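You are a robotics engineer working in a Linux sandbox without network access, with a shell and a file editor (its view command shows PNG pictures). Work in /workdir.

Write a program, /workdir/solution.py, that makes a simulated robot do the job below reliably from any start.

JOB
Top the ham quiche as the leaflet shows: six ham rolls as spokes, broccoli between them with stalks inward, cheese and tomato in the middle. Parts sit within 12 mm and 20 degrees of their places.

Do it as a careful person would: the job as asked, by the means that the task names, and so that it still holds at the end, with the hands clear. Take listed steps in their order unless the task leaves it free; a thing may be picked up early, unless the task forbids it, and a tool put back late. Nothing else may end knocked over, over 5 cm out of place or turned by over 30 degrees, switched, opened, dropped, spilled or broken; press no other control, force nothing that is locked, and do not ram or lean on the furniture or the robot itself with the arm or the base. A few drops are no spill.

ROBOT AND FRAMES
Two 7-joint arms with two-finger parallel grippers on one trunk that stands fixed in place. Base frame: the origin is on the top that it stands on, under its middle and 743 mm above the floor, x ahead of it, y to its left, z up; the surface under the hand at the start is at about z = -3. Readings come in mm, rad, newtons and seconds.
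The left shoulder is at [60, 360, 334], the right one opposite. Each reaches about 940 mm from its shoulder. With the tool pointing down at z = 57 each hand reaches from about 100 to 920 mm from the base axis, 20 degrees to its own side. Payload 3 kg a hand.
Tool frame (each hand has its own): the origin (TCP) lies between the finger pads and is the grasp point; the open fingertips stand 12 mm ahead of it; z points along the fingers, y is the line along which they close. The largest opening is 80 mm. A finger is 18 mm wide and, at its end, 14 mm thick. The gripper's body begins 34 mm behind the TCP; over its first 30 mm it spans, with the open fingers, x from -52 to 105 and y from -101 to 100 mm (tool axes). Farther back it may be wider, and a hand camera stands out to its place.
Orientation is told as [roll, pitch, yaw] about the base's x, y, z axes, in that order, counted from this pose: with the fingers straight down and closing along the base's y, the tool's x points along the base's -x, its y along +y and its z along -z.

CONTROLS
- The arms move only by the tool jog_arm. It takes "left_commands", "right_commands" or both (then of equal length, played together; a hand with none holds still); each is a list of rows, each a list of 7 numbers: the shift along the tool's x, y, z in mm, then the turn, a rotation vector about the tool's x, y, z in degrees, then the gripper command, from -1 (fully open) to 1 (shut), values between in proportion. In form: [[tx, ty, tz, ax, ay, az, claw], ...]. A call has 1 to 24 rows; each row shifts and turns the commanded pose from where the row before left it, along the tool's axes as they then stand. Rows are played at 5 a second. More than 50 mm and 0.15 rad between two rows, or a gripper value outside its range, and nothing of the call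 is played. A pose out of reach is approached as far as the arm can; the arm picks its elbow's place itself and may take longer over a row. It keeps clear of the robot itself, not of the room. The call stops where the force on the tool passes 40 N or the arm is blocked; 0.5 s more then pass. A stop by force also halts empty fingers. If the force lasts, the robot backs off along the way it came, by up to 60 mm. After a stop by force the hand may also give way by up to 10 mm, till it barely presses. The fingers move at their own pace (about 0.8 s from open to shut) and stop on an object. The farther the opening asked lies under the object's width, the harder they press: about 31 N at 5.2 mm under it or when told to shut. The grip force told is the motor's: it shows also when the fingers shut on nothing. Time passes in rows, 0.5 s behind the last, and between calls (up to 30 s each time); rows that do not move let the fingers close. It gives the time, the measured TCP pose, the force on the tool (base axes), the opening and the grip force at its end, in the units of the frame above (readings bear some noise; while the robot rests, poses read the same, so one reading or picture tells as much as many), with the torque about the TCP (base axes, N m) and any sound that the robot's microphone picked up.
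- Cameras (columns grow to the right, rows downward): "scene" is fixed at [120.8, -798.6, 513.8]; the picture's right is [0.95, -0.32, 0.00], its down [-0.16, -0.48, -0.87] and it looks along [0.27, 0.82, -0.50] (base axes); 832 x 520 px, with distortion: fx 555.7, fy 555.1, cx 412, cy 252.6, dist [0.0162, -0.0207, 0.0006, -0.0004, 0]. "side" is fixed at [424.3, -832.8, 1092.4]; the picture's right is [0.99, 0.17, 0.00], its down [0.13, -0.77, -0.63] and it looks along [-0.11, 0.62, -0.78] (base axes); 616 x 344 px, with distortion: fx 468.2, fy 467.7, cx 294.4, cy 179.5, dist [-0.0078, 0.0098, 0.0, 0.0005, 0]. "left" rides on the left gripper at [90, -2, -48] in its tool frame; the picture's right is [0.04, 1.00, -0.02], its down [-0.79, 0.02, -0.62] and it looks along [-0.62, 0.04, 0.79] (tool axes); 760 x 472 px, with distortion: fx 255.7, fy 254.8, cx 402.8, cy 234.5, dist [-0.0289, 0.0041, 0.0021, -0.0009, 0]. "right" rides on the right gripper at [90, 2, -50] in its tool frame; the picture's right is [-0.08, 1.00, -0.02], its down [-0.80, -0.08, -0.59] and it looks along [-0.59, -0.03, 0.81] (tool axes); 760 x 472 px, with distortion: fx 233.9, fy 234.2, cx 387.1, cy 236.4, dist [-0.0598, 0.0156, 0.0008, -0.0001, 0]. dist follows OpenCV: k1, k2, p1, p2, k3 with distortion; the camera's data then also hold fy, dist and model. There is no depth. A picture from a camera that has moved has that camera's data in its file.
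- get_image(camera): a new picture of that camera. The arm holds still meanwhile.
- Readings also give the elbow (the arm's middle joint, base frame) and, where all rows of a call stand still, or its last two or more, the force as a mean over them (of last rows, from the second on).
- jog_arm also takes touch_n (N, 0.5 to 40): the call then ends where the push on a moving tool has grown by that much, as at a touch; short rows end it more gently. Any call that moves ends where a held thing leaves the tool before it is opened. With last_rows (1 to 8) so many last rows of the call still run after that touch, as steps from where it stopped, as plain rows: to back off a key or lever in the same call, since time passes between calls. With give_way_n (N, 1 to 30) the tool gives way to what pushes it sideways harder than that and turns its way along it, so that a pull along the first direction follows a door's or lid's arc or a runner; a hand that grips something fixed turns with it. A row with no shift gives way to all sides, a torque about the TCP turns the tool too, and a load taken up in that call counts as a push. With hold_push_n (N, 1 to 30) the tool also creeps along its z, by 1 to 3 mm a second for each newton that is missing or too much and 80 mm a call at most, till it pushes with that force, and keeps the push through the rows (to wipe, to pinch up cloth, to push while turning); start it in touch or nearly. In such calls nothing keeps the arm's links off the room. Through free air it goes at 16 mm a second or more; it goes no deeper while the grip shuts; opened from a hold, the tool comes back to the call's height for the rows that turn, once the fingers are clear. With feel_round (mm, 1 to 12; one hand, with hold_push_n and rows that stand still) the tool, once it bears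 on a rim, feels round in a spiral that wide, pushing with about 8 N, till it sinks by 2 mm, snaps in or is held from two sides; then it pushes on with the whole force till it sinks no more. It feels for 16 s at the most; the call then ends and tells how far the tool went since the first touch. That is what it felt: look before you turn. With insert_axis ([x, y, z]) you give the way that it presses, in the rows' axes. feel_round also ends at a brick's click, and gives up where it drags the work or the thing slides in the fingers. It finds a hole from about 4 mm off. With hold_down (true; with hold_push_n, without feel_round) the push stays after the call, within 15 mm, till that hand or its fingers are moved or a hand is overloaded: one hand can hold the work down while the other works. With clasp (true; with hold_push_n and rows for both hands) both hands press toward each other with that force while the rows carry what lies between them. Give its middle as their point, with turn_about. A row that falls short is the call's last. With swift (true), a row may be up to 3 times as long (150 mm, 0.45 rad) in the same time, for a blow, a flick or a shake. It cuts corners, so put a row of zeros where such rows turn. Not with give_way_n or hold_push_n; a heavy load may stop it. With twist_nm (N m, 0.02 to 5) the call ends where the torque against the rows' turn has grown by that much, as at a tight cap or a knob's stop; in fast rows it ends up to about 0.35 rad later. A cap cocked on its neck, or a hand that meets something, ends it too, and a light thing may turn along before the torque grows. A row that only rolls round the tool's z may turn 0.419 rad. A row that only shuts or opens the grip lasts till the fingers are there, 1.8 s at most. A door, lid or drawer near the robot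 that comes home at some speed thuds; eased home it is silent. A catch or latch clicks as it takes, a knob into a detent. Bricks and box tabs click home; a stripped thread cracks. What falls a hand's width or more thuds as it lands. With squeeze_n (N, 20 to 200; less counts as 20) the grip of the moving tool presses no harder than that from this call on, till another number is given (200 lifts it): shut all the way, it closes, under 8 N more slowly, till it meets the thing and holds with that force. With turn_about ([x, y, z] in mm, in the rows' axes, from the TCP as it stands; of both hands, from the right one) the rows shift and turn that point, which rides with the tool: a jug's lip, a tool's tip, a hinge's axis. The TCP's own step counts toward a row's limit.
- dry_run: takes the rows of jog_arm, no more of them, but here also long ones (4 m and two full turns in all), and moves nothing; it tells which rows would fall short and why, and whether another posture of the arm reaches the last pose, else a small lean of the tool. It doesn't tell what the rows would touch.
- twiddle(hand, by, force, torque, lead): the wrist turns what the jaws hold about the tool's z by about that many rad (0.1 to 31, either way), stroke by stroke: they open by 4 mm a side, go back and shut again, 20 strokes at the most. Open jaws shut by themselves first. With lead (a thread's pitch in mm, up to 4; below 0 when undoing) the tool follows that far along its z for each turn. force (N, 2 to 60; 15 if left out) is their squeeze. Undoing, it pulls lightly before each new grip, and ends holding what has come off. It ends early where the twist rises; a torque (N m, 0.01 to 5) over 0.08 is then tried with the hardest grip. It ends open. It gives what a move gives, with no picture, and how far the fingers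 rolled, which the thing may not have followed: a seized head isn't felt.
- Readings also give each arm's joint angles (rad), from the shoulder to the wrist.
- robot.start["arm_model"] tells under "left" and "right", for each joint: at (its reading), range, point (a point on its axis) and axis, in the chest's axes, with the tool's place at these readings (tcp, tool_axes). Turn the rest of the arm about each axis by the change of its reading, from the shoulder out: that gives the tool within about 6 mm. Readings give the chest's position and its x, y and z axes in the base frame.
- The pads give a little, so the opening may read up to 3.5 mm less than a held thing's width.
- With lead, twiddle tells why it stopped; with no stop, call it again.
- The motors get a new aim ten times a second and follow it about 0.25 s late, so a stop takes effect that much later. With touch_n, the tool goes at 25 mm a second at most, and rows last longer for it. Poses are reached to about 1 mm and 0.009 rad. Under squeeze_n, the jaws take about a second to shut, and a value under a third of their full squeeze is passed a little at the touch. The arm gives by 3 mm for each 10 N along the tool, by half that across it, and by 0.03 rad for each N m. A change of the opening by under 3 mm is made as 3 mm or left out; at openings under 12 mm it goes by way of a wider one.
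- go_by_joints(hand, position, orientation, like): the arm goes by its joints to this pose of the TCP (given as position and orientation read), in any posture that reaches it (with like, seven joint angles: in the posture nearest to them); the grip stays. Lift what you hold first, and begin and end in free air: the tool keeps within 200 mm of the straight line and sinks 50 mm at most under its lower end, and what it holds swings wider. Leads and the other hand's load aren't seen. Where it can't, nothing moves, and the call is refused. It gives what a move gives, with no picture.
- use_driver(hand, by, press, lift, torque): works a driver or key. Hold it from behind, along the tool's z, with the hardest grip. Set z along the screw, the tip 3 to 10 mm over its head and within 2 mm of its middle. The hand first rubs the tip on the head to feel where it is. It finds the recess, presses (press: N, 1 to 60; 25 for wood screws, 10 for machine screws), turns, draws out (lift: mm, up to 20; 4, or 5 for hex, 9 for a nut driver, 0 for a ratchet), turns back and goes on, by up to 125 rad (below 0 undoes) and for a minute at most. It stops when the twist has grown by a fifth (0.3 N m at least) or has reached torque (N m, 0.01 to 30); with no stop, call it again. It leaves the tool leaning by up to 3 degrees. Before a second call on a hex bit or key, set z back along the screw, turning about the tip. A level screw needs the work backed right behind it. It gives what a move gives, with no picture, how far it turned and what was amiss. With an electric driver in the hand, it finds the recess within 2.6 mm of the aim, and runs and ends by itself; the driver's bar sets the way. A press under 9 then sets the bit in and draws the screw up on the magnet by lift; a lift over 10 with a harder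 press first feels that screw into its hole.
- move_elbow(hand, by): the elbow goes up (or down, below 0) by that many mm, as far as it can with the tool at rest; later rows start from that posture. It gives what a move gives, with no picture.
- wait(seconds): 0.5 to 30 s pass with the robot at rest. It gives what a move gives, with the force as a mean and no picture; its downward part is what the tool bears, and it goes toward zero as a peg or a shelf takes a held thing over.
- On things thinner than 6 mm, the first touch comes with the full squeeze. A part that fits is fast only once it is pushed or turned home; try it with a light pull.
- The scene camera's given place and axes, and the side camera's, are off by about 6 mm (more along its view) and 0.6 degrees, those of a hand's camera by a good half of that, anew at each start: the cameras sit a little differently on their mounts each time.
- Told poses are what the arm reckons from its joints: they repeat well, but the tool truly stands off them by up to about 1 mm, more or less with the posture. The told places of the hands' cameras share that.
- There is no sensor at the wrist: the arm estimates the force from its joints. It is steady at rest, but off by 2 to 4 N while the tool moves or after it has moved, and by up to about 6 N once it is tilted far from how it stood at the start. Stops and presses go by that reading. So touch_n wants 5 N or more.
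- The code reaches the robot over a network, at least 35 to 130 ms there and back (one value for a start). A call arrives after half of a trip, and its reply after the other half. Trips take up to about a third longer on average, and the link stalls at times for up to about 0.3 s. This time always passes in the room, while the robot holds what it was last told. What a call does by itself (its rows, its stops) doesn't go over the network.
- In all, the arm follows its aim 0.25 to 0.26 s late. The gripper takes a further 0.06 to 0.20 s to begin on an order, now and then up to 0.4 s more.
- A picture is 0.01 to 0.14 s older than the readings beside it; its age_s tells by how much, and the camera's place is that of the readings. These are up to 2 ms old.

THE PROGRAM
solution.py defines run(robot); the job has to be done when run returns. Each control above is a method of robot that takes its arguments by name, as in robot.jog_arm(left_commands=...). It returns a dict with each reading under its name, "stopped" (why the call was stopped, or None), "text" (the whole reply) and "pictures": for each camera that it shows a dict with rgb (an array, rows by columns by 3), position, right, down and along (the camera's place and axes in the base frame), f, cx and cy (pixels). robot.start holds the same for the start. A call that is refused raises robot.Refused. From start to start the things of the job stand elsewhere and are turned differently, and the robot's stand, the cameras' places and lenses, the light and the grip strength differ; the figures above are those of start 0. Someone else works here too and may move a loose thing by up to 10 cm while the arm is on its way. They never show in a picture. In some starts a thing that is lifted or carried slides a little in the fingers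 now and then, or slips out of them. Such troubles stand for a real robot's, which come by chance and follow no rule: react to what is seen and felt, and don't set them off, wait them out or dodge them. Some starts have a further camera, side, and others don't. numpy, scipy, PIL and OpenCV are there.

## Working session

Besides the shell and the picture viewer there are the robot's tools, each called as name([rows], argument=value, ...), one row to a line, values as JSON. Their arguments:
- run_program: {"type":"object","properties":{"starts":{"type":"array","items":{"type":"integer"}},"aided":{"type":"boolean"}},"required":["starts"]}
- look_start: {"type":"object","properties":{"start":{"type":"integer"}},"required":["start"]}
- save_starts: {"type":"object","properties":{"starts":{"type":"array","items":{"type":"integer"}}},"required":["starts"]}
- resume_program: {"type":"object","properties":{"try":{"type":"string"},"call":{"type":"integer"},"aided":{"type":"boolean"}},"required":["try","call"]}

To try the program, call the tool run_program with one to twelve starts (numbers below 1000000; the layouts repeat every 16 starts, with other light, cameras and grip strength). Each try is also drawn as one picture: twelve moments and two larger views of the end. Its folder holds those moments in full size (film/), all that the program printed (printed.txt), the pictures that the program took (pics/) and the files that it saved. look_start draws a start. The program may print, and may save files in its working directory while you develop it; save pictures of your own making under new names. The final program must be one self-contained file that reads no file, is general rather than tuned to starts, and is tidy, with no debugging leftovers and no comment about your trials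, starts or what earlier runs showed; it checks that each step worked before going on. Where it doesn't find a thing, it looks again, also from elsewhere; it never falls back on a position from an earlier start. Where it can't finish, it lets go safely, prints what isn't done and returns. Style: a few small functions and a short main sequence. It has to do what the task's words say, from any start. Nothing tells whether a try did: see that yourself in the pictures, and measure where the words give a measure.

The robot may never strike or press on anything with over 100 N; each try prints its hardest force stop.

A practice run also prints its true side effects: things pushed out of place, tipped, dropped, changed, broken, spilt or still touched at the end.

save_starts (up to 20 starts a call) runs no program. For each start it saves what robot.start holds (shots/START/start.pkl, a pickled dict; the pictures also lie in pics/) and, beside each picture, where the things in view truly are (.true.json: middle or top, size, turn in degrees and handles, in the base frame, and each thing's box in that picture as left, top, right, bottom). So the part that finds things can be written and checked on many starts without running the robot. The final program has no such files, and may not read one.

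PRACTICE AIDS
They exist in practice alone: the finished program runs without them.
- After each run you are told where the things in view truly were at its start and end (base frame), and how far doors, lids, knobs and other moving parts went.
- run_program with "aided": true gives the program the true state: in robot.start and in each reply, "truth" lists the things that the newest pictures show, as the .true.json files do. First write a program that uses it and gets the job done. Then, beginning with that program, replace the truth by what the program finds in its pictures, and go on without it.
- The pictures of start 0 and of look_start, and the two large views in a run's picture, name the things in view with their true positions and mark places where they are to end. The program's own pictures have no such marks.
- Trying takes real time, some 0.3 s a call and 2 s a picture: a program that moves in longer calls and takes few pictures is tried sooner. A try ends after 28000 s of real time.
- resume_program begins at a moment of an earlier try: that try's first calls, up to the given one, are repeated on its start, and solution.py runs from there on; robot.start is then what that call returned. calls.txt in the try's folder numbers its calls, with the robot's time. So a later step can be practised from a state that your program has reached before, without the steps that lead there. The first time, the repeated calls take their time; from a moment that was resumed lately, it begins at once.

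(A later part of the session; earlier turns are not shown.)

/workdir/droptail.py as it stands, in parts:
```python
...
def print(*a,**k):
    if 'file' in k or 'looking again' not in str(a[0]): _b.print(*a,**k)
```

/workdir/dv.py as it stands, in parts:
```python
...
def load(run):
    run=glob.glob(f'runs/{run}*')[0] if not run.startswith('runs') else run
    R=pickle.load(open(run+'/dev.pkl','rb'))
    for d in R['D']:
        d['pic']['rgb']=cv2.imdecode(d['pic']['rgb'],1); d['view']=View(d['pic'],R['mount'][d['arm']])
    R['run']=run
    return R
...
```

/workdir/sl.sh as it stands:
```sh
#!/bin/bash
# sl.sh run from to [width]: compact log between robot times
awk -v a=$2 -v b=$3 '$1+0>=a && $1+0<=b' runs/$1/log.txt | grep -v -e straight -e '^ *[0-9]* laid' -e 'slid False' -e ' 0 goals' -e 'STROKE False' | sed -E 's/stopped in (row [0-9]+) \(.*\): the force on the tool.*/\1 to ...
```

run_program(starts=[240,242,244,245,246,247,248,249,250,253,254,263])

```text
start 240: the program ran to its end; ended at 1332 s after 873 calls; force stops 0; side effects: none; picture: runs/052_start240/film.png
truly, at the start (base frame, mm): ham quiche middle [319.0, 38.0, 21.0], turned -94.0 degrees; broccoli floret middle [218.0, 446.0, 6.0], turned -37.0 degrees; broccoli floret middle [256.0, 342.0, 10.0], turned 97.0 degrees; broccoli floret middle [291.0, 257.0, 10.0], turned -69.0 degrees; broccoli floret middle [348.0, 337.0, 10.0], turned 173.0 degrees; broccoli floret middle [340.0, 272.0, 10.0], turned 31.0 degrees; ham roll middle [281.0, -192.0, 15.0], turned -155.0 degrees; ham roll middle [286.0, -252.0, 15.0], turned -172.0 degrees; ham roll middle [290.0, -299.0, 15.0], turned 171.0 degrees; ham roll middle [356.0, -150.0, 15.0], turned -159.0 degrees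; ham roll middle [367.0, -205.0, 15.0], turned 83.0 degrees; ham roll middle [359.0, -263.0, 15.0], turned 172.0 degrees; goat cheese round middle [371.0, -354.0, 14.0], turned -142.0 degrees; cherry tomato half middle [193.0, -373.0, 6.0], turned -118.0 degrees; quiche leaflet middle [583.0, 21.0, 130.0], turned -88.0 degrees; ham board middle [331.0, -270.0, 2.0], turned -76.0 degrees
truly, at the end (base frame, mm): ham quiche middle [319.0, 38.0, 21.0], turned -94.0 degrees; broccoli floret middle [253.0, 38.0, 32.0], turned 179.0 degrees; broccoli floret middle [285.0, 90.0, 32.0], turned 122.0 degrees; broccoli floret middle [286.0, -15.0, 32.0], turned -119.0 degrees; broccoli floret middle [351.0, -17.0, 32.0], turned -61.0 degrees; broccoli floret middle [353.0, 92.0, 32.0], turned 60.0 degrees; broccoli floret middle [384.0, 38.0, 32.0], turned -4.0 degrees; ham roll middle [369.0, 9.0, 31.0], turned -30.0 degrees; ham roll middle [319.0, -17.0, 31.0], turned -90.0 degrees; ham roll middle [319.0, 95.0, 31.0], turned -90.0 degrees; ham roll middle [271.0, 66.0, 31.0], turned -30.0 degrees; ham roll middle [271.0, 11.0, 31.0], turned 30.0 degrees; ham roll middle [366.0, 65.0, 31.0], turned -150.0 degrees; goat cheese round middle [319.0, 38.0, 30.0], turned 43.0 degrees; cherry tomato half middle [320.0, 38.0, 45.0], turned -28.0 degrees
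cheese round: stopped in row 11 (right hand): the force on the tool changed by as much as was asked; looking again
The quiche is topped.

start 242: the program ran to its end; ended at 1061 s after 624 calls; force stops 0; side effects: none; picture: runs/052_start242/film.png
truly, at the start (base frame, mm): ham quiche middle [342.0, -118.0, 22.0], turned -76.0 degrees; broccoli floret middle [279.0, 236.0, 11.0], turned 85.0 degrees; broccoli floret middle [222.0, 211.0, 11.0], turned -103.0 degrees; broccoli floret middle [272.0, 134.0, 11.0], turned -121.0 degrees; broccoli floret middle [329.0, 257.0, 11.0], turned -149.0 degrees; broccoli floret middle [341.0, 192.0, 11.0], turned 16.0 degrees; broccoli floret middle [316.0, 132.0, 11.0], turned 17.0 degrees; ham roll middle [307.0, -287.0, 17.0], turned -177.0 degrees; ham roll middle [282.0, -353.0, 17.0], turned -165.0 degrees; ham roll middle [309.0, -398.0, 17.0], turned 177.0 degrees; ham roll middle [391.0, -296.0, 17.0], turned 175.0 degrees; ham roll middle [375.0, -346.0, 17.0], turned -94.0 degrees; ham roll middle [376.0, -396.0, 17.0], turned -169.0 degrees; goat cheese round middle [274.0, -488.0, 15.0], turned 160.0 degrees; cherry tomato half middle [210.0, -316.0, 7.0], turned -105.0 degrees; ham board middle [342.0, -387.0, 4.0], turned -89.0 degrees
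truly, at the end (base frame, mm): ham quiche middle [342.0, -118.0, 22.0], turned -76.0 degrees; broccoli floret middle [405.0, -116.0, 33.0], turned -2.0 degrees; broccoli floret middle [282.0, -119.0, 33.0], turned 172.0 degrees; broccoli floret middle [310.0, -173.0, 33.0], turned -120.0 degrees; broccoli floret middle [374.0, -173.0, 33.0], turned -59.0 degrees; broccoli floret middle [374.0, -64.0, 33.0], turned 60.0 degrees; broccoli floret middle [310.0, -63.0, 33.0], turned 120.0 degrees; ham roll middle [391.0, -147.0, 33.0], turned -30.0 degrees; ham roll middle [342.0, -175.0, 33.0], turned -90.0 degrees; ham roll middle [342.0, -64.0, 33.0], turned -90.0 degrees; ham roll middle [391.0, -90.0, 33.0], turned -150.0 degrees; ham roll middle [294.0, -146.0, 33.0], turned -150.0 degrees; ham roll middle [296.0, -90.0, 33.0], turned -30.0 degrees; goat cheese round middle [342.0, -118.0, 31.0], turned -173.0 degrees; cherry tomato half middle [343.0, -118.0, 46.0], turned -46.0 degrees; boiled egg middle [292.0, 661.0, 30.0], turned 94.0 degrees
cheese round: the fingers got no proper hold of the cheese round; looking again
The quiche is topped.

start 244: the program ran to its end; ended at 1146 s after 722 calls; force stops 0; side effects: none; picture: runs/052_start244/film.png
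truly, at the start (base frame, mm): ham quiche middle [321.0, -19.0, 18.0], turned -103.0 degrees; broccoli floret middle [287.0, 344.0, 7.0], turned 105.0 degrees; broccoli floret middle [190.0, 360.0, 3.0], turned -58.0 degrees; broccoli floret middle [277.0, 241.0, 7.0], turned 138.0 degrees; broccoli floret middle [381.0, 483.0, 3.0], turned -64.0 degrees; broccoli floret middle [352.0, 305.0, 7.0], turned -28.0 degrees; broccoli floret middle [330.0, 246.0, 7.0], turned 135.0 degrees; ham roll middle [291.0, -187.0, 13.0], turned 157.0 degrees; ham roll middle [298.0, -242.0, 13.0], turned 3.0 degrees; ham roll middle [284.0, -297.0, 13.0], turned -162.0 degrees; ham roll middle [369.0, -183.0, 13.0], turned -53.0 degrees; ham roll middle [388.0, -231.0, 13.0], turned 16.0 degrees; ham roll middle [380.0, -297.0, 13.0], turned -123.0 degrees; goat cheese round middle [311.0, -432.0, 6.0], turned -46.0 degrees; cherry tomato half middle [231.0, -306.0, 8.0], turned 146.0 degrees; quiche leaflet middle [599.0, 88.0, 127.0], turned -87.0 degrees
truly, at the end (base frame, mm): ham quiche middle [321.0, -19.0, 18.0], turned -103.0 degrees; broccoli floret middle [353.0, 37.0, 29.0], turned 60.0 degrees; broccoli floret middle [260.0, -20.0, 29.0], turned -178.0 degrees; broccoli floret middle [383.0, -19.0, 29.0], turned 0.0 degrees; broccoli floret middle [353.0, -74.0, 29.0], turned -59.0 degrees; broccoli floret middle [290.0, -76.0, 29.0], turned -120.0 degrees; broccoli floret middle [291.0, 35.0, 29.0], turned 119.0 degrees; ham roll middle [272.0, 9.0, 29.0], turned 149.0 degrees; ham roll middle [322.0, 37.0, 29.0], turned 90.0 degrees; ham roll middle [322.0, -76.0, 29.0], turned -91.0 degrees; ham roll middle [370.0, -47.0, 29.0], turned -30.0 degrees; ham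 roll middle [273.0, -48.0, 29.0], turned 30.0 degrees; ham roll middle [368.0, 8.0, 29.0], turned -150.0 degrees; goat cheese round middle [324.0, -21.0, 27.0], turned 134.0 degrees; cherry tomato half middle [324.0, -18.0, 42.0], turned -91.0 degrees; small juice bottle middle [332.0, 690.0, 46.0], turned 96.0 degrees
broccoli floret: the broccoli floret is not where it was; looking again
The quiche is topped.

start 245: the program ran to its end; ended at 1447 s after 1188 calls; force stops 1, the hardest at 40 N; side effects: none; picture: runs/052_start245/film.png
truly, at the start (base frame, mm): ham quiche middle [272.0, 147.0, 19.0], turned -123.0 degrees; broccoli floret middle [313.0, 499.0, 8.0], turned -68.0 degrees; broccoli floret middle [265.0, 434.0, 8.0], turned 45.0 degrees; broccoli floret middle [270.0, 385.0, 8.0], turned 16.0 degrees; broccoli floret middle [388.0, 480.0, 8.0], turned 106.0 degrees; broccoli floret middle [376.0, 400.0, 8.0], turned 88.0 degrees; broccoli floret middle [336.0, 363.0, 8.0], turned -172.0 degrees; ham roll middle [127.0, -57.0, 13.0], turned -25.0 degrees; ham roll middle [120.0, -104.0, 13.0], turned -15.0 degrees; ham roll middle [90.0, -153.0, 13.0], turned -10.0 degrees; ham roll middle [211.0, -51.0, 13.0], turned 157.0 degrees; ham roll middle [209.0, -106.0, 13.0], turned 10.0 degrees; ham roll middle [184.0, -168.0, 13.0], turned 50.0 degrees; goat cheese round middle [10.0, -243.0, 8.0], turned -159.0 degrees; cherry tomato half middle [58.0, -72.0, 10.0], turned -63.0 degrees; quiche leaflet middle [498.0, 68.0, 128.0], turned -104.0 degrees
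truly, at the end (base frame, mm): ham quiche middle [272.0, 147.0, 19.0], turned -123.0 degrees; broccoli floret middle [241.0, 92.0, 30.0], turned -120.0 degrees; broccoli floret middle [305.0, 203.0, 30.0], turned 61.0 degrees; broccoli floret middle [210.0, 148.0, 30.0], turned 179.0 degrees; broccoli floret middle [305.0, 93.0, 30.0], turned -63.0 degrees; broccoli floret middle [334.0, 148.0, 30.0], turned -1.0 degrees; broccoli floret middle [241.0, 203.0, 30.0], turned 121.0 degrees; ham roll middle [225.0, 176.0, 29.0], turned -30.0 degrees; ham roll middle [322.0, 175.0, 29.0], turned 30.0 degrees; ham roll middle [273.0, 92.0, 29.0], turned 90.0 degrees; ham roll middle [225.0, 119.0, 29.0], turned 30.0 degrees; ham roll middle [272.0, 204.0, 29.0], turned 90.0 degrees; ham roll middle [322.0, 119.0, 29.0], turned 150.0 degrees; goat cheese round middle [273.0, 146.0, 28.0], turned -37.0 degrees; cherry tomato half middle [273.0, 148.0, 43.0], turned -4.0 degrees; window handle middle [565.0, -439.0, 482.0], turned to 0.0 degrees (shut 0.0, open 90.0)
truly, parts that move: window handle turns from 0 (shut) to 90 (open) degrees: 0 at the start, 0 to 0 on the way, 0 at the end
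cheese round: the right arm fell short; looking again
cheese round: stopped in row 8 (right hand): the force on the tool passed its limit at 40 N (the readings are from after the stop); looking again
The quiche is topped.

start 246: the program ran to its end; ended at 1005 s after 581 calls; force stops 0; side effects: none; picture: runs/052_start246/film.png
truly, at the start (base frame, mm): ham quiche middle [335.0, 27.0, 16.0], turned -102.0 degrees; broccoli floret middle [202.0, 446.0, 1.0], turned 123.0 degrees; broccoli floret middle [314.0, 353.0, 5.0], turned -79.0 degrees; broccoli floret middle [313.0, 258.0, 5.0], turned 178.0 degrees; broccoli floret middle [393.0, 339.0, 5.0], turned 86.0 degrees; broccoli floret middle [393.0, 289.0, 5.0], turned 49.0 degrees; broccoli floret middle [367.0, 246.0, 5.0], turned -80.0 degrees; ham roll middle [213.0, -170.0, 10.0], turned -142.0 degrees; ham roll middle [210.0, -222.0, 10.0], turned 168.0 degrees; ham roll middle [196.0, -260.0, 10.0], turned -2.0 degrees; ham roll middle [299.0, -174.0, 10.0], turned -68.0 degrees; ham roll middle [296.0, -226.0, 10.0], turned -178.0 degrees; ham roll middle [294.0, -287.0, 10.0], turned 67.0 degrees; goat cheese round middle [321.0, -332.0, 9.0], turned -66.0 degrees; cherry tomato half middle [205.0, -358.0, 10.0], turned 158.0 degrees; quiche leaflet middle [565.0, 10.0, 125.0], turned -94.0 degrees
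truly, at the end (base frame, mm): ham quiche middle [335.0, 27.0, 16.0], turned -102.0 degrees; broccoli floret middle [400.0, 29.0, 27.0], turned 0.0 degrees; broccoli floret middle [370.0, -26.0, 27.0], turned -59.0 degrees; broccoli floret middle [368.0, 83.0, 27.0], turned 60.0 degrees; broccoli floret middle [278.0, 26.0, 27.0], turned 179.0 degrees; broccoli floret middle [304.0, 82.0, 27.0], turned 119.0 degrees; broccoli floret middle [305.0, -27.0, 27.0], turned -119.0 degrees; ham roll middle [337.0, -29.0, 26.0], turned -90.0 degrees; ham roll middle [337.0, 84.0, 26.0], turned -90.0 degrees; ham roll middle [289.0, -1.0, 26.0], turned 30.0 degrees; ham roll middle [288.0, 55.0, 26.0], turned -30.0 degrees; ham roll middle [385.0, -1.0, 26.0], turned -30.0 degrees; ham roll middle [386.0, 55.0, 26.0], turned 30.0 degrees; goat cheese round middle [335.0, 27.0, 25.0], turned -126.0 degrees; cherry tomato half middle [336.0, 28.0, 39.0], turned -142.0 degrees; small salt pot middle [254.0, 714.0, 18.0], turned 86.0 degrees
broccoli floret: the fingers got no proper hold of the broccoli floret; looking again
The quiche is topped.

start 247: the program ran to its end; ended at 1023 s after 652 calls; force stops 0; side effects: none; picture: runs/052_start247/film.png
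truly, at the start (base frame, mm): ham quiche middle [247.0, -143.0, 18.0], turned -67.0 degrees; broccoli floret middle [64.0, 212.0, 3.0], turned -93.0 degrees; broccoli floret middle [129.0, 158.0, 7.0], turned -152.0 degrees; broccoli floret middle [187.0, 85.0, 7.0], turned 83.0 degrees; broccoli floret middle [223.0, 206.0, 7.0], turned 159.0 degrees; broccoli floret middle [207.0, 171.0, 7.0], turned -176.0 degrees; broccoli floret middle [242.0, 126.0, 7.0], turned -64.0 degrees; ham roll middle [261.0, -323.0, 12.0], turned -128.0 degrees; ham roll middle [284.0, -373.0, 12.0], turned -116.0 degrees; ham roll middle [284.0, -437.0, 12.0], turned -171.0 degrees; ham roll middle [356.0, -309.0, 12.0], turned -1.0 degrees; ham roll middle [340.0, -360.0, 12.0], turned 123.0 degrees; ham roll middle [353.0, -418.0, 12.0], turned 179.0 degrees; goat cheese round middle [263.0, -537.0, 11.0], turned 137.0 degrees; cherry tomato half middle [210.0, -456.0, 2.0], turned 116.0 degrees; quiche leaflet middle [529.0, -161.0, 127.0], turned -86.0 degrees
truly, at the end (base frame, mm): ham quiche middle [247.0, -143.0, 18.0], turned -67.0 degrees; broccoli floret middle [279.0, -198.0, 29.0], turned -59.0 degrees; broccoli floret middle [215.0, -90.0, 29.0], turned 119.0 degrees; broccoli floret middle [279.0, -87.0, 29.0], turned 60.0 degrees; broccoli floret middle [187.0, -142.0, 29.0], turned -176.0 degrees; broccoli floret middle [306.0, -142.0, 29.0], turned -3.0 degrees; broccoli floret middle [216.0, -197.0, 29.0], turned -119.0 degrees; ham roll middle [247.0, -85.0, 28.0], turned -90.0 degrees; ham roll middle [246.0, -197.0, 28.0], turned -90.0 degrees; ham roll middle [197.0, -173.0, 28.0], turned -150.0 degrees; ham roll middle [197.0, -114.0, 28.0], turned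 -30.0 degrees; ham roll middle [294.0, -169.0, 28.0], turned 150.0 degrees; ham roll middle [293.0, -117.0, 28.0], turned -150.0 degrees; goat cheese round middle [248.0, -143.0, 27.0], turned -73.0 degrees; cherry tomato half middle [248.0, -146.0, 41.0], turned -153.0 degrees; brunch leaflet middle [318.0, 757.0, 127.0], turned -76.0 degrees
The quiche is topped.

start 248: the program ran to its end; ended at 1420 s after 859 calls; force stops 0; side effects: none; picture: runs/052_start248/film.png
truly, at the start (base frame, mm): ham quiche middle [339.0, -104.0, 22.0], turned -82.0 degrees; broccoli floret middle [280.0, 240.0, 11.0], turned -66.0 degrees; broccoli floret middle [164.0, 246.0, 7.0], turned 66.0 degrees; broccoli floret middle [313.0, 62.0, 7.0], turned 135.0 degrees; broccoli floret middle [320.0, 270.0, 11.0], turned -44.0 degrees; broccoli floret middle [273.0, 195.0, 11.0], turned -153.0 degrees; broccoli floret middle [336.0, 125.0, 11.0], turned -100.0 degrees; ham roll middle [315.0, -306.0, 17.0], turned -145.0 degrees; ham roll middle [321.0, -388.0, 17.0], turned 90.0 degrees; ham roll middle [371.0, -415.0, 17.0], turned -153.0 degrees; ham roll middle [394.0, -275.0, 17.0], turned -105.0 degrees; ham roll middle [422.0, -334.0, 17.0], turned 11.0 degrees; ham roll middle [446.0, -388.0, 17.0], turned -31.0 degrees; goat cheese round middle [338.0, -515.0, 12.0], turned -57.0 degrees; cherry tomato half middle [239.0, -369.0, 7.0], turned -59.0 degrees; quiche leaflet middle [607.0, -67.0, 131.0], turned -80.0 degrees
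truly, at the end (base frame, mm): ham quiche middle [339.0, -104.0, 22.0], turned -83.0 degrees; broccoli floret middle [304.0, -154.0, 33.0], turned -127.0 degrees; broccoli floret middle [379.0, -54.0, 33.0], turned 50.0 degrees; broccoli floret middle [404.0, -112.0, 33.0], turned -8.0 degrees; broccoli floret middle [279.0, -96.0, 33.0], turned 175.0 degrees; broccoli floret middle [317.0, -49.0, 33.0], turned 111.0 degrees; broccoli floret middle [367.0, -164.0, 33.0], turned -67.0 degrees; ham roll middle [335.0, -159.0, 33.0], turned -97.0 degrees; ham roll middle [292.0, -126.0, 33.0], turned 23.0 degrees; ham roll middle [386.0, -139.0, 33.0], turned -37.0 degrees; ham roll middle [390.0, -83.0, 33.0], turned -157.0 degrees; ham roll middle [347.0, -50.0, 33.0], turned 83.0 degrees; ham roll middle [297.0, -72.0, 33.0], turned 143.0 degrees; goat cheese round middle [340.0, -107.0, 31.0], turned 5.0 degrees; cherry tomato half middle [340.0, -104.0, 46.0], turned 24.0 degrees; small juice bottle middle [302.0, 595.0, 50.0], turned 99.0 degrees
broccoli floret: the fingers got no proper hold of the broccoli floret; looking again
The quiche is topped.

start 249: the program ran to its end; ended at 999 s after 651 calls; force stops 0; side effects: none; picture: runs/052_start249/film.png
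truly, at the start (base frame, mm): ham quiche middle [362.0, 74.0, 23.0], turned -89.0 degrees; broccoli floret middle [404.0, 526.0, 8.0], turned -177.0 degrees; broccoli floret middle [329.0, 388.0, 12.0], turned 20.0 degrees; broccoli floret middle [349.0, 345.0, 12.0], turned 163.0 degrees; broccoli floret middle [391.0, 443.0, 12.0], turned 56.0 degrees; broccoli floret middle [432.0, 387.0, 12.0], turned 94.0 degrees; broccoli floret middle [414.0, 324.0, 12.0], turned -107.0 degrees; ham roll middle [222.0, -105.0, 17.0], turned -14.0 degrees; ham roll middle [224.0, -156.0, 17.0], turned -26.0 degrees; ham roll middle [180.0, -195.0, 17.0], turned 157.0 degrees; ham roll middle [317.0, -121.0, 17.0], turned -18.0 degrees; ham roll middle [304.0, -176.0, 17.0], turned 24.0 degrees; ham roll middle [299.0, -222.0, 17.0], turned 161.0 degrees; goat cheese round middle [286.0, -310.0, 16.0], turned 42.0 degrees; cherry tomato half middle [237.0, -241.0, 17.0], turned -174.0 degrees; quiche leaflet middle [586.0, -1.0, 132.0], turned -105.0 degrees
truly, at the end (base frame, mm): ham quiche middle [362.0, 74.0, 23.0], turned -89.0 degrees; broccoli floret middle [424.0, 74.0, 34.0], turned 0.0 degrees; broccoli floret middle [394.0, 21.0, 34.0], turned -69.0 degrees; broccoli floret middle [329.0, 128.0, 34.0], turned 120.0 degrees; broccoli floret middle [300.0, 74.0, 34.0], turned 178.0 degrees; broccoli floret middle [393.0, 130.0, 34.0], turned 59.0 degrees; broccoli floret middle [329.0, 20.0, 34.0], turned -119.0 degrees; ham roll middle [313.0, 102.0, 33.0], turned -30.0 degrees; ham roll middle [361.0, 19.0, 33.0], turned 90.0 degrees; ham roll middle [360.0, 131.0, 33.0], turned -90.0 degrees; ham roll middle [408.0, 47.0, 33.0], turned 150.0 degrees;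 ham roll middle [312.0, 46.0, 33.0], turned 30.0 degrees; ham roll middle [412.0, 103.0, 33.0], turned -150.0 degrees; goat cheese round middle [361.0, 73.0, 32.0], turned 162.0 degrees; cherry tomato half middle [361.0, 74.0, 46.0], turned -84.0 degrees
ham roll: the left arm fell short; looking again
ham roll: the ham roll is not where it was; looking again
The quiche is topped.

start 250: the program ran to its end; ended at 302 s after 205 calls; force stops 0; side effects: none; picture: runs/052_start250/film.png
truly, at the start (base frame, mm): ham quiche middle [320.0, -100.0, 20.0], turned -59.0 degrees; broccoli floret middle [217.0, 241.0, 9.0], turned 71.0 degrees; broccoli floret middle [202.0, 172.0, 9.0], turned -20.0 degrees; broccoli floret middle [218.0, 110.0, 9.0], turned -66.0 degrees; broccoli floret middle [301.0, 246.0, 9.0], turned 111.0 degrees; broccoli floret middle [279.0, 50.0, 5.0], turned -53.0 degrees; broccoli floret middle [314.0, 136.0, 9.0], turned 124.0 degrees; ham roll middle [309.0, -292.0, 14.0], turned 168.0 degrees; ham roll middle [321.0, -356.0, 14.0], turned 120.0 degrees; ham roll middle [325.0, -422.0, 14.0], turned 2.0 degrees; ham roll middle [413.0, -317.0, 14.0], turned 0.0 degrees; ham roll middle [408.0, -363.0, 14.0], turned -27.0 degrees; ham roll middle [402.0, -427.0, 14.0], turned 20.0 degrees; goat cheese round middle [407.0, -513.0, 13.0], turned 32.0 degrees; cherry tomato half middle [210.0, -394.0, 5.0], turned -79.0 degrees; quiche leaflet middle [577.0, -85.0, 129.0], turned -77.0 degrees
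truly, at the end (base frame, mm): ham quiche middle [320.0, -100.0, 20.0], turned -59.0 degrees; broccoli floret middle [217.0, 241.0, 9.0], turned 71.0 degrees; broccoli floret middle [202.0, 172.0, 9.0], turned -20.0 degrees; broccoli floret middle [218.0, 110.0, 9.0], turned -66.0 degrees; broccoli floret middle [301.0, 246.0, 9.0], turned 111.0 degrees; broccoli floret middle [279.0, 50.0, 5.0], turned -53.0 degrees; broccoli floret middle [314.0, 136.0, 9.0], turned 124.0 degrees; ham roll middle [309.0, -292.0, 14.0], turned 168.0 degrees; ham roll middle [321.0, -356.0, 14.0], turned 120.0 degrees; ham roll middle [325.0, -422.0, 14.0], turned 2.0 degrees; ham roll middle [413.0, -317.0, 14.0], turned 0.0 degrees; ham roll middle [408.0, -363.0, 14.0], turned -27.0 degrees; ham roll middle [402.0, -427.0, 14.0], turned 20.0 degrees; goat cheese round middle [407.0, -513.0, 13.0], turned 32.0 degrees; cherry tomato half middle [210.0, -394.0, 5.0], turned -79.0 degrees; small juice bottle middle [241.0, 579.0, 48.0], turned 101.0 degrees
Not done: a cheese round could not be put in its place, and the later steps were left out

start 253: the program ran to its end; ended at 929 s after 558 calls; force stops 0; side effects: none; picture: runs/052_start253/film.png
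truly, at the start (base frame, mm): ham quiche middle [304.0, 5.0, 23.0], turned -102.0 degrees; broccoli floret middle [175.0, 406.0, 9.0], turned 64.0 degrees; broccoli floret middle [280.0, 334.0, 13.0], turned 133.0 degrees; broccoli floret middle [277.0, 252.0, 13.0], turned -11.0 degrees; broccoli floret middle [367.0, 332.0, 13.0], turned 172.0 degrees; broccoli floret middle [374.0, 275.0, 13.0], turned 37.0 degrees; broccoli floret middle [334.0, 235.0, 13.0], turned 33.0 degrees; ham roll middle [263.0, -174.0, 18.0], turned -164.0 degrees; ham roll middle [260.0, -223.0, 18.0], turned -5.0 degrees; ham roll middle [238.0, -290.0, 18.0], turned -27.0 degrees; ham roll middle [350.0, -175.0, 18.0], turned -168.0 degrees; ham roll middle [348.0, -226.0, 18.0], turned -6.0 degrees; ham roll middle [332.0, -297.0, 18.0], turned -44.0 degrees; goat cheese round middle [359.0, -418.0, 12.0], turned 143.0 degrees; cherry tomato half middle [216.0, -352.0, 18.0], turned -96.0 degrees; quiche leaflet middle [578.0, 7.0, 133.0], turned -89.0 degrees
truly, at the end (base frame, mm): ham quiche middle [304.0, 5.0, 23.0], turned -102.0 degrees; broccoli floret middle [271.0, -48.0, 35.0], turned -121.0 degrees; broccoli floret middle [336.0, 58.0, 35.0], turned 63.0 degrees; broccoli floret middle [338.0, -50.0, 35.0], turned -62.0 degrees; broccoli floret middle [272.0, 59.0, 35.0], turned 120.0 degrees; broccoli floret middle [242.0, 4.0, 35.0], turned 178.0 degrees; broccoli floret middle [366.0, 2.0, 35.0], turned 1.0 degrees; ham roll middle [254.0, 33.0, 34.0], turned -30.0 degrees; ham roll middle [304.0, -51.0, 34.0], turned 90.0 degrees; ham roll middle [305.0, 62.0, 34.0], turned 89.0 degrees; ham roll middle [254.0, -24.0, 34.0], turned -150.0 degrees; ham roll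 middle [355.0, -23.0, 34.0], turned 150.0 degrees; ham roll middle [353.0, 33.0, 34.0], turned -150.0 degrees; goat cheese round middle [305.0, 5.0, 32.0], turned 143.0 degrees; cherry tomato half middle [304.0, 3.0, 47.0], turned -36.0 degrees; small juice bottle middle [347.0, 702.0, 51.0], turned 92.0 degrees
broccoli floret: the fingers got no proper hold of the broccoli floret; looking again
The quiche is topped.

start 254: the program ran to its end; ended at 1350 s after 862 calls; force stops 1, the hardest at 40 N; side effects: none; picture: runs/052_start254/film.png
truly, at the start (base frame, mm): ham quiche middle [305.0, 48.0, 14.0], turned -84.0 degrees; broccoli floret middle [268.0, 347.0, 3.0], turned -127.0 degrees; broccoli floret middle [153.0, 504.0, -1.0], turned 47.0 degrees; broccoli floret middle [267.0, 271.0, 3.0], turned 157.0 degrees; broccoli floret middle [341.0, 370.0, 3.0], turned 121.0 degrees; broccoli floret middle [308.0, 303.0, 3.0], turned -71.0 degrees; broccoli floret middle [316.0, 240.0, 3.0], turned 161.0 degrees; ham roll middle [262.0, -127.0, 8.0], turned -180.0 degrees; ham roll middle [245.0, -179.0, 8.0], turned 101.0 degrees; ham roll middle [240.0, -239.0, 8.0], turned -176.0 degrees; ham roll middle [319.0, -103.0, 8.0], turned -33.0 degrees; ham roll middle [304.0, -172.0, 8.0], turned 160.0 degrees; ham roll middle [332.0, -251.0, 8.0], turned 152.0 degrees; goat cheese round middle [365.0, -375.0, -3.0], turned -19.0 degrees; cherry tomato half middle [154.0, -267.0, -1.0], turned -131.0 degrees; window handle middle [771.0, -398.0, 477.0], turned to 0.0 degrees (shut 0.0, open 90.0)
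truly, at the end (base frame, mm): ham quiche middle [305.0, 48.0, 14.0], turned -84.0 degrees; broccoli floret middle [339.0, -7.0, 25.0], turned -66.0 degrees; broccoli floret middle [273.0, -6.0, 25.0], turned -119.0 degrees; broccoli floret middle [274.0, 103.0, 25.0], turned 120.0 degrees; broccoli floret middle [336.0, 102.0, 25.0], turned 60.0 degrees; broccoli floret middle [241.0, 48.0, 25.0], turned -179.0 degrees; broccoli floret middle [364.0, 54.0, 25.0], turned 6.0 degrees; ham roll middle [354.0, 20.0, 24.0], turned 150.0 degrees; ham roll middle [354.0, 76.0, 24.0], turned -150.0 degrees; ham roll middle [307.0, -8.0, 24.0], turned -90.0 degrees; ham roll middle [257.0, 20.0, 24.0], turned 30.0 degrees; ham roll middle [305.0, 103.0, 24.0], turned 90.0 degrees; ham roll middle [258.0, 75.0, 24.0], turned -30.0 degrees; goat cheese round middle [306.0, 49.0, 23.0], turned -19.0 degrees; cherry tomato half middle [305.0, 45.0, 38.0], turned -110.0 degrees; small juice bottle middle [336.0, 744.0, 42.0], turned 92.0 degrees
truly, parts that move: window handle turns from 0 (shut) to 90 (open) degrees: 0 at the start, 0 to 0 on the way, 0 at the end
ham roll: the fingers got no proper hold of the ham roll; looking again
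ham roll: stopped in row 1 (right hand): the force on the tool passed its limit at 40 N (the readings are from after the stop); looking again
tomato half: stopped in row 12 (right hand): the held thing left the tool; looking again
The quiche is topped.

start 263: the program ran to its end; ended at 1162 s after 688 calls; force stops 0; side effects: none; picture: runs/052_start263/film.png
truly, at the start (base frame, mm): ham quiche middle [247.0, -143.0, 18.0], turned -67.0 degrees; broccoli floret middle [64.0, 212.0, 3.0], turned -93.0 degrees; broccoli floret middle [129.0, 158.0, 7.0], turned -152.0 degrees; broccoli floret middle [187.0, 85.0, 7.0], turned 83.0 degrees; broccoli floret middle [223.0, 206.0, 7.0], turned 159.0 degrees; broccoli floret middle [207.0, 171.0, 7.0], turned -176.0 degrees; broccoli floret middle [242.0, 126.0, 7.0], turned -64.0 degrees; ham roll middle [261.0, -323.0, 12.0], turned -128.0 degrees; ham roll middle [284.0, -373.0, 12.0], turned -116.0 degrees; ham roll middle [284.0, -437.0, 12.0], turned -171.0 degrees; ham roll middle [356.0, -309.0, 12.0], turned -1.0 degrees; ham roll middle [340.0, -360.0, 12.0], turned 123.0 degrees; ham roll middle [353.0, -418.0, 12.0], turned 179.0 degrees; goat cheese round middle [263.0, -537.0, 11.0], turned 137.0 degrees; cherry tomato half middle [210.0, -456.0, 2.0], turned 116.0 degrees; quiche leaflet middle [529.0, -161.0, 127.0], turned -86.0 degrees
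truly, at the end (base frame, mm): ham quiche middle [247.0, -143.0, 18.0], turned -67.0 degrees; broccoli floret middle [277.0, -199.0, 29.0], turned -53.0 degrees; broccoli floret middle [213.0, -92.0, 29.0], turned 121.0 degrees; broccoli floret middle [279.0, -88.0, 29.0], turned 60.0 degrees; broccoli floret middle [181.0, -143.0, 29.0], turned -177.0 degrees; broccoli floret middle [304.0, -144.0, 29.0], turned -1.0 degrees; broccoli floret middle [215.0, -197.0, 29.0], turned -110.0 degrees; ham roll middle [247.0, -197.0, 28.0], turned -90.0 degrees; ham roll middle [198.0, -172.0, 28.0], turned -150.0 degrees; ham roll middle [294.0, -115.0, 28.0], turned -150.0 degrees; ham roll middle [197.0, -115.0, 28.0], turned -30.0 degrees; ham roll middle [247.0, -86.0, 28.0], turned -90.0 degrees; ham roll middle [296.0, -172.0, 28.0], turned -30.0 degrees; goat cheese round middle [248.0, -142.0, 27.0], turned -146.0 degrees; cherry tomato half middle [247.0, -144.0, 41.0], turned -153.0 degrees; brunch leaflet middle [318.0, 757.0, 127.0], turned -76.0 degrees
cheese round: stopped in row 7 (right hand): the held thing left the tool; looking again
The quiche is topped.
```

```bash
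cd /workdir; ./sl.sh 052_start250 0 400 330 | head -20; echo; ./sl.sh 052_start245 100 520 250 | head -50
```

```text
  126 loose 1 p[257.9,179.7,20.6]0(0.68) b[201.3,172.4,9.1]340(0.71) b[217.8,110.2,9.1]290(0.68) b[301.5,245.7,9.3]109(0.66) b[314.9,135.4,9.1]124(0.64) b[215.7,241.5,9.1]74(0.60) t[277.7,284.8,15.3]0(0.71)
  126 loose -1 q[319.8,-99.5,19.1]0(0.70) B[358.8,-400.2,1.6]91(0.72) c[409.7,-513.7,11.1]0(0.92) h[404.5,-426.7,14.6]19(0.85) h[310.6,-289.5,14.6]168(0.85) h[325.8,-421.6,14.6]2(0.84) h[415.2,-316.8,14.6]-0(0.84) h[322.3,-354.2,14.6]120(0.83) h[409.4,-363.6,14.6]153(0.80) t[210.5,-393.1,5.1]0(0.63)
  126 set up call 121 table -3.4 tall 1715 [[-1.5,-2.1,-0.1,0.2,-0.1,0.2],[3.5,2,-1.3,0.2,-0.1,-0.1]]
  199 loose -1 q[321.2,-99.2,19.1]0(1.00) B[359,-399.9,1.6]91(0.72) c[410.1,-514,10.9]0(0.92) h[310.8,-289.3,14.6]168(0.86) h[404.7,-426.8,14.6]19(0.85) h[415.5,-317.1,14.6]-0(0.84) h[326,-421.7,14.6]2(0.84) h[322.9,-354.8,14.6]120(0.84) h[409.6,-363.7,14.6]152(0.81) t[210.8,-392.8,5.1]0(0.64)
  250 loose 1 p[258,179.4,20.6]0(0.68) b[201.2,172.5,9.1]339(0.71) b[217.8,110.2,9.1]291(0.68) b[301.2,245.7,9.1]109(0.65) b[314.4,135.9,9.1]124(0.63) b[215.7,241.5,9.1]73(0.61)
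  302 END real 691s cpu 138s

  128 loose 1 q[272.1,146.9,17.7]0(0.74) p[325,436,19.2]0(0.67) b[264.3,433.8,7.7]47(0.74) b[376.5,399.7,7.7]88(0.72) b[312,499.9,7.7]294(0.70) b[388.1,479.6,7.7]106(0.67) b[269.6,384.7,7.7]16(0.63) b[336,363.2,7.7]192(0.60) t[381.3,527.3,13.2]0(0.74
  128 loose -1 B[146.1,-144.1,0.2]76(0.76) c[10.1,-243.7,9.5]0(0.82) h[211.1,-50.8,13.2]156(0.88) h[126.3,-58.2,13.2]156(0.86) h[209.7,-107.4,13.2]11(0.85) h[119.2,-104.5,13.2]164(0.85) h[184.3,-169.4,13.2]49(0.85) h[88.9,-154.5,13.2]169(0.84) t[60.3
  128 set up call 121 table -4.8 tall 4131 [[0.5,-1.1,-1.6,0.1,-0.1,0.1],[-0.9,0.3,-3.4,-0.3,-0.1,0]]
  169 plan right c[10.1,-243.7,9.5]0(0.82) 1 targets risk 10 False 3 dry 1s short: row 8,9 (row 8: joint 4,7 at its end (1 is at the shoulder)
  179 plan left c[10.1,-243.7,9.5]0(0.82) 1 targets risk 10 False 6 dry 2s hort: row 8,9 (row 8: the arm would meet the robot's body; short by
  187 plan right c[10.1,-243.7,9.5]0(0.82) 1 targets risk 14 False 12 dry 1s short: row 8,9 (row 8: joint 4 at its end (1 is at the shoulder); s
  196 plan left c[10.1,-243.7,9.5]0(0.82) 1 targets risk 14 False 15 dry 2s hort: row 8,9 (row 8: the arm would meet the robot's body; short by
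  205 plan right c[10.1,-243.7,9.5]0(0.82) 5 targets risk 14 False 12 dry 1s short: row 8,9 (row 8: joint 4 at its end (1 is at the shoulder); s
  214 plan left c[10.1,-243.7,9.5]0(0.82) 5 targets risk 14 False 15 dry 3s hort: row 8,9 (row 8: the arm would meet the robot's body; short by
  214 SLIDE call 202 B[146.1,-144.1,0.2]76(0.76) 2 goals [[156.5,-102.4,0.2]]
  227   low [29.7,-115.1,12.2,-14,15] F [0.3,-0.7,3.5] w 24.1 0
  232 STROKE True left B[146.1,-144.1,0.2]76(0.76) [30,-115,12,-14,15] [85,-129]
  232 slid True
  270 loose -1 B[186.5,-154.7,0.2]76(0.79) c[12.6,-244.3,1.7]0(0.91) h[165.6,-68.9,13.2]156(0.87) h[250,-60.2,13.2]156(0.87) h[249.1,-116.9,13.2]12(0.87) h[159.3,-115.3,13.2]165(0.84) h[129.4,-165.3,13.2]171(0.84) h[224.4,-179.3,13.2]49(0.83) t[63.6,
  305 plan left c[12.6,-244.3,1.7]0(0.91) 1 targets risk 7.5 False 5 dry 0s hort: row 8,9 (row 8: the arm would meet the robot's body; short by
  313 plan right c[12.6,-244.3,1.7]0(0.91) 1 targets risk 10 False 2 dry 0s short: row 8,9 (row 8: joint 4 at its end (1 is at the shoulder); s
  320 plan left c[12.6,-244.3,1.7]0(0.91) 1 targets risk 10 False 9 dry 0s hort: row 8,9 (row 8: the arm would meet the robot's body; short by
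  328 plan right c[12.6,-244.3,1.7]0(0.91) 1 targets risk 14 True 10 dry 0s 
  328 293 right c[12.6,-244.3,1.7]0(0.91) (0,75) (0,48,2.5,3) room 6.4 -> [272,150,40,105,48] room 5.9
  339   low [13.3,-242.2,12.8,75,48] F [-0.7,0.6,0.6] w 49 0
  340   grip 39 40.9 5.4
  343 UNTWIST right [35,-165,85,75,48] holds [0.5,0.1,1,2.8,0.1,1.1,0.2] [272,150,85,105,48] short: row 21,22,23,24 (row 21: the arm would meet the other arm; short by 0 mm and 0.087 rad; no clear
  357  right arm fell short ([272,150,85,105,48],[272,150,86,105,41],[0.69,0.92,0.77,1.61,-0.83,1.65,-0.09],'right hand out of reach,approached as far as the arm can: row 24 (row 24: the arm would meet the other arm; short by 0 mm and 0.122 rad)')
  357 UNTWIST right [272,150,86,105,41] holds [0.7,0.9,0.8,1.6,-0.8,1.7,-0.1] [35,-165,85,75,48] short: row 15,22,23,24 (row 15: the arm would meet the robot's body; short by 10 mm and 0.017 rad; anot
  378   low [13.8,-243.2,12,75,48] F [-0.3,0.8,1] w 40.9 5.5
  382 UNTWIST right [35,-164,85,75,48]  [0.6,0.1,0.9,2.8,0.1,1.1,0.2] [35,-165,85,75,48] short: row 15,22,23,24 (row 15: the arm would meet the robot's body; short by 10 mm and 0.017 rad; anot
  412 loose -1 B[186.6,-154.5,0.2]76(0.79) c[14,-244.5,1.7]0(0.91) h[250,-60.1,13.2]156(0.88) h[165.5,-68.8,13.2]156(0.87) h[249.2,-116.9,13.2]12(0.86) h[129.2,-165.4,13.2]170(0.85) h[159.1,-115.2,13.2]165(0.84) h[224.5,-179.4,13.2]49(0.83) t[63.3,-7
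  443 plan left c[14,-244.5,1.7]0(0.91) 1 targets risk 7.5 False 4 dry 0s hort: row 8,9 (row 8: the arm would meet the robot's body; short by
  443 plan left c[14,-244.5,1.7]0(0.91) 1 targets risk 10 False 8 dry 0s hort: row 8,9 (row 8: the arm would meet the robot's body; short by
  452 plan right c[14,-244.5,1.7]0(0.91) 1 targets risk 14 False 12 dry 0s short: row 8,9 (row 8: joint 4 at its end (1 is at the shoulder); s
  459 plan left c[14,-244.5,1.7]0(0.91) 1 targets risk 14 False 21 dry 1s hort: row 8,9 (row 8: the arm would meet the robot's body; short by
  468 plan right c[14,-244.5,1.7]0(0.91) 5 targets risk 14 False 12 dry 0s short: row 8,9 (row 8: joint 4 at its end (1 is at the shoulder); s
  476 plan left c[14,-244.5,1.7]0(0.91) 5 targets risk 14 False 19 dry 2s hort: row 8,9 (row 8: the arm would meet the robot's body; short by
  485 plan right c[14,-244.5,1.7]0(0.91) 1 targets risk 30 True 20 dry 0s 
  485 465 right c[14,-244.5,1.7]0(0.91) (0,75) (0,53,2.5,3) room 6.4 -> [274,149,43,75,53] room 3.9
  495 TROUBLE in jog row 8 touch
```

```bash
cd /workdir && ./sl.sh 052_start245 486 760 200 | grep -v ' plan ' | head -20; cat dv.py; python3 - <<'E'
import pickle,numpy as np
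R=pickle.load(open('runs/052_start250/dev.pkl','rb'))
t=R['tall']; d=np.hypot(t[:,0]-409,t[:,1]+514)
print(np.round(t[d<200]))
from scipy.cluster.hierarchy import fclusterdata
c=fclusterdata(t,40,'distance')
for k in set(c): print((c==k).sum(),t[c==k].min(0).round(),t[c==k].max(0).round())
E
```

```text
  495 TROUBLE in jog row 8 touch
  531 loose -1 B[186.6,-154.7,0.2]76(0.78) c[44.1,-178.5,1.7]0(0.90) h[250.1,-60.2,13.2]157(0.87) h[165.7,-68.9,13.2]156(0.87) h[249.2,-117.1,13.2]12(0.87) h[129.5,-165.4,13.2]171(0.85) h[159.4,-115.4
  579 576 left c[44.1,-178.5,1.7]0(0.90) (0,135) (0,10,2.5,0) room 8.2 -> [273,147,39,255,10] room 23.9
  597   low [43.4,-177.7,11.7,135,10] F [-0.1,-1,1.4] w 50.1 0
  598   grip 39 41.2 6.1
  613   low [272.9,146.7,39.2,255,10] F [0.3,-1,2.6] w 41.2 7
  648 611 left b[312,499.9,7.7]294(0.70) (5.5,0) (0,30,2.5,0) room 11.5 -> [239,88,41,240,30] room 5.5
  658   low [314.4,494.7,17.1,291.4,30] F [0,-1.8,2.1] w 37.8 0
  659   grip 0 25.2 16.3
  671   low [238.6,87.8,40.6,240,30] F [0.7,-0.1,1.9] w 25.2 16.2
  700 642 left b[376.5,399.7,7.7]88(0.72) (5.5,0) (0,0,2.5,3) room 8 -> [344,147,41,0,0] room 4
  710   low [376.5,408.5,14.3,89.1,0] F [1,-0.5,1.8] w 35 0
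  711   grip 0 25.5 15.7
  723   low [344.4,147.5,40.8,0,0] F [0.8,-0.2,1.4] w 25.5 15.8
  754 725 left b[264.3,433.8,7.7]47(0.74) (5.5,-10) (0,20,2.5,6) room 7.9 -> [311,212,46,50,20] room 3.5
import pickle,cv2,numpy as np,sys,glob
import core as C
from core import *
np.set_printoptions(precision=1,suppress=True,linewidth=200)
KN={'goat cheese round':CHEESE,'ham roll':HAM,'broccoli floret':FLORET,'cherry tomato half':TOMATO,'ham quiche':QUICHE}
def load(run):
    run=glob.glob(f'runs/{run}*')[0] if not run.startswith('runs') else run
    R=pickle.load(open(run+'/dev.pkl','rb'))
    for d in R['D']:
        d['pic']['rgb']=cv2.imdecode(d['pic']['rgb'],1); d['view']=View(d['pic'],R['mount'][d['arm']])
    R['run']=run
    return R
def rect(v,mid,n=130,step=1): return cv2.remap(v.rgb,v.pixels(grid(mid,n,step)),None,cv2.INTER_CUBIC)[::-1,::-1]
def save(f,ims,cols):
    ims=list(ims); ims+= [0*ims[0]]*(-len(ims)%cols)
    cv2.imwrite(f,np.vstack([np.hstack(ims[i:i+cols]) for i in range(0,len(ims),cols)])[...,::-1])
[]
1597 [ 472. -275.   60.] [626. 112. 232.]
118 [365. 590.  63.] [433. 755. 141.]
```

```bash
cd /workdir && grep -v loose runs/052_start250/log.txt | cut -c1-200; cat runs/052_start250/printed.txt; cat off.py
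```

```text
   13   straight [-0.3, -0.9, -0.6, 2.5, -0.4, 1.4, 0.4] 11.4 [0.1, -0.8, 0.0, 2.6, 0.0, 1.4, 0.1] None
   68   straight [0.4, -0.0, 0.6, 2.5, 0.0, 0.6, 0.9] 66.5 [0.9, -0.2, 0.0, 2.5, 0.0, 0.9, 0.9] None
   77   straight [-0.8, -0.7, -0.2, 2.5, -0.1, 1.3, 0.1] 74.5 [0.1, -0.8, 0.0, 2.6, 0.0, 1.4, 0.1] None
  126 set up call 121 table -3.4 tall 1715 [[-1.5, -2.1, -0.1, 0.2, -0.1, 0.2], [3.5, 2.0, -1.3, 0.2, -0.1, -0.1]]
  126 laid [321.2, -99.2]
  126 SLIDE call 122 B[358.8,-400.2,1.6]91(0.72) 0 goals []
  126 slid False
  226   straight [-0.0, -1.0, -0.7, 2.5, -0.6, 1.5, 0.6] 224.3 [0.1, -0.8, 0.0, 2.6, 0.0, 1.4, 0.1] None
  276 laid [320.4, -99.6]
  276 SLIDE call 200 B[359.0,-399.9,1.6]91(0.72) 0 goals []
  276 slid False
  295   straight [0.1, -0.0, 0.8, 2.5, 0.0, 0.6, 0.9] 293.3 [0.9, -0.2, 0.0, 2.5, 0.0, 0.9, 0.9] None
  302 END real 691s cpu 138s
Not done: a cheese round could not be put in its place, and the later steps were left out
# offline planner check on step snapshots: python3 off.py run:call ...
import sys,pickle,time,numpy as np
from core import *
import core
K={k.name:k for k in ORDER+(QUICHE,PLATE,BOARD)}
f=lambda L:[Thing(K[n],np.array(a),y,q) for n,a,y,q in L]
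class Rb:
    Refused=KeyError
    start={f'{n}_{k}':v for n in FEET for k,v in dict(position=[300,0,150],orientation=[0,0,0]).items()}
def reach(a,way):
    a.n+=1
    for p in way:
        if not a.may_reach(p): return False
        for ft in FEET.values():
            pts=p[:3]+np.array([[108,0,-34],[0,100,-40],[0,-100,-40]])@axes(p).T
            if (apart(pts,ft)<[84,100,100]).any(): return False
    return True
Arm.reaches=reach; Arm.n=0
Cook.use=lambda c,a:setattr(c,'arm',a)
Cook.pick=lambda c,m:print('  MOVE',c.arm.name,m.part.kind.name[0],m.part.at.round(),round(m.part.yaw),m.hold.grip[:2],m.hold[1:],'room %.1f bite %.1f'%(m.pick_room,bite(m.hold,m.part)),m.place.round().astype(int),end=' ')
Cook.put=Cook.let_go=Cook.travel=lambda *a:None
Arm.lower=lambda a,p,**k:print('  SLIDE',a.name,p.round(),end=' '); Arm.move=lambda a,p,**k:k and print('to',p[:2].round(),end=' ')
def make(run,n):
    R=pickle.load(open(f'runs/{run}/dev.pkl','rb')); s=R['snaps'][n]
    c=Cook(Rb()); sc=c.scene; sc.table=R['table']; sc.tall=R['tall']; sc.dishes={d.kind:d for d in f(s['dishes'])}; sc.sighted=f(s['loose']); sc.laid=f(s['laid']); sc.glimpsed=f(s.get('glimpsed',[])); c.stands={K[k]:list(np.array(v)) for k,v in s.get('stands',{}).items()}
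    c.arm=[a for a in c.arms if a.name==s['arm']][0]
    return c
def go(c):
    kind=next(k for k in ORDER if c.scene.open_places(k)); t=time.time()
    print(c.step(kind),'dry',sum(a.n for a in c.arms),'%.0fs'%(time.time()-t))
if __name__=='__main__':
  for a in sys.argv[1:]:
    run,*ns=a.split(':')
    for n in map(int,ns) if ns else pickle.load(open(f'runs/{run}/dev.pkl','rb'))['snaps']:
        print(run,n,end=''); go(make(run,n))
```

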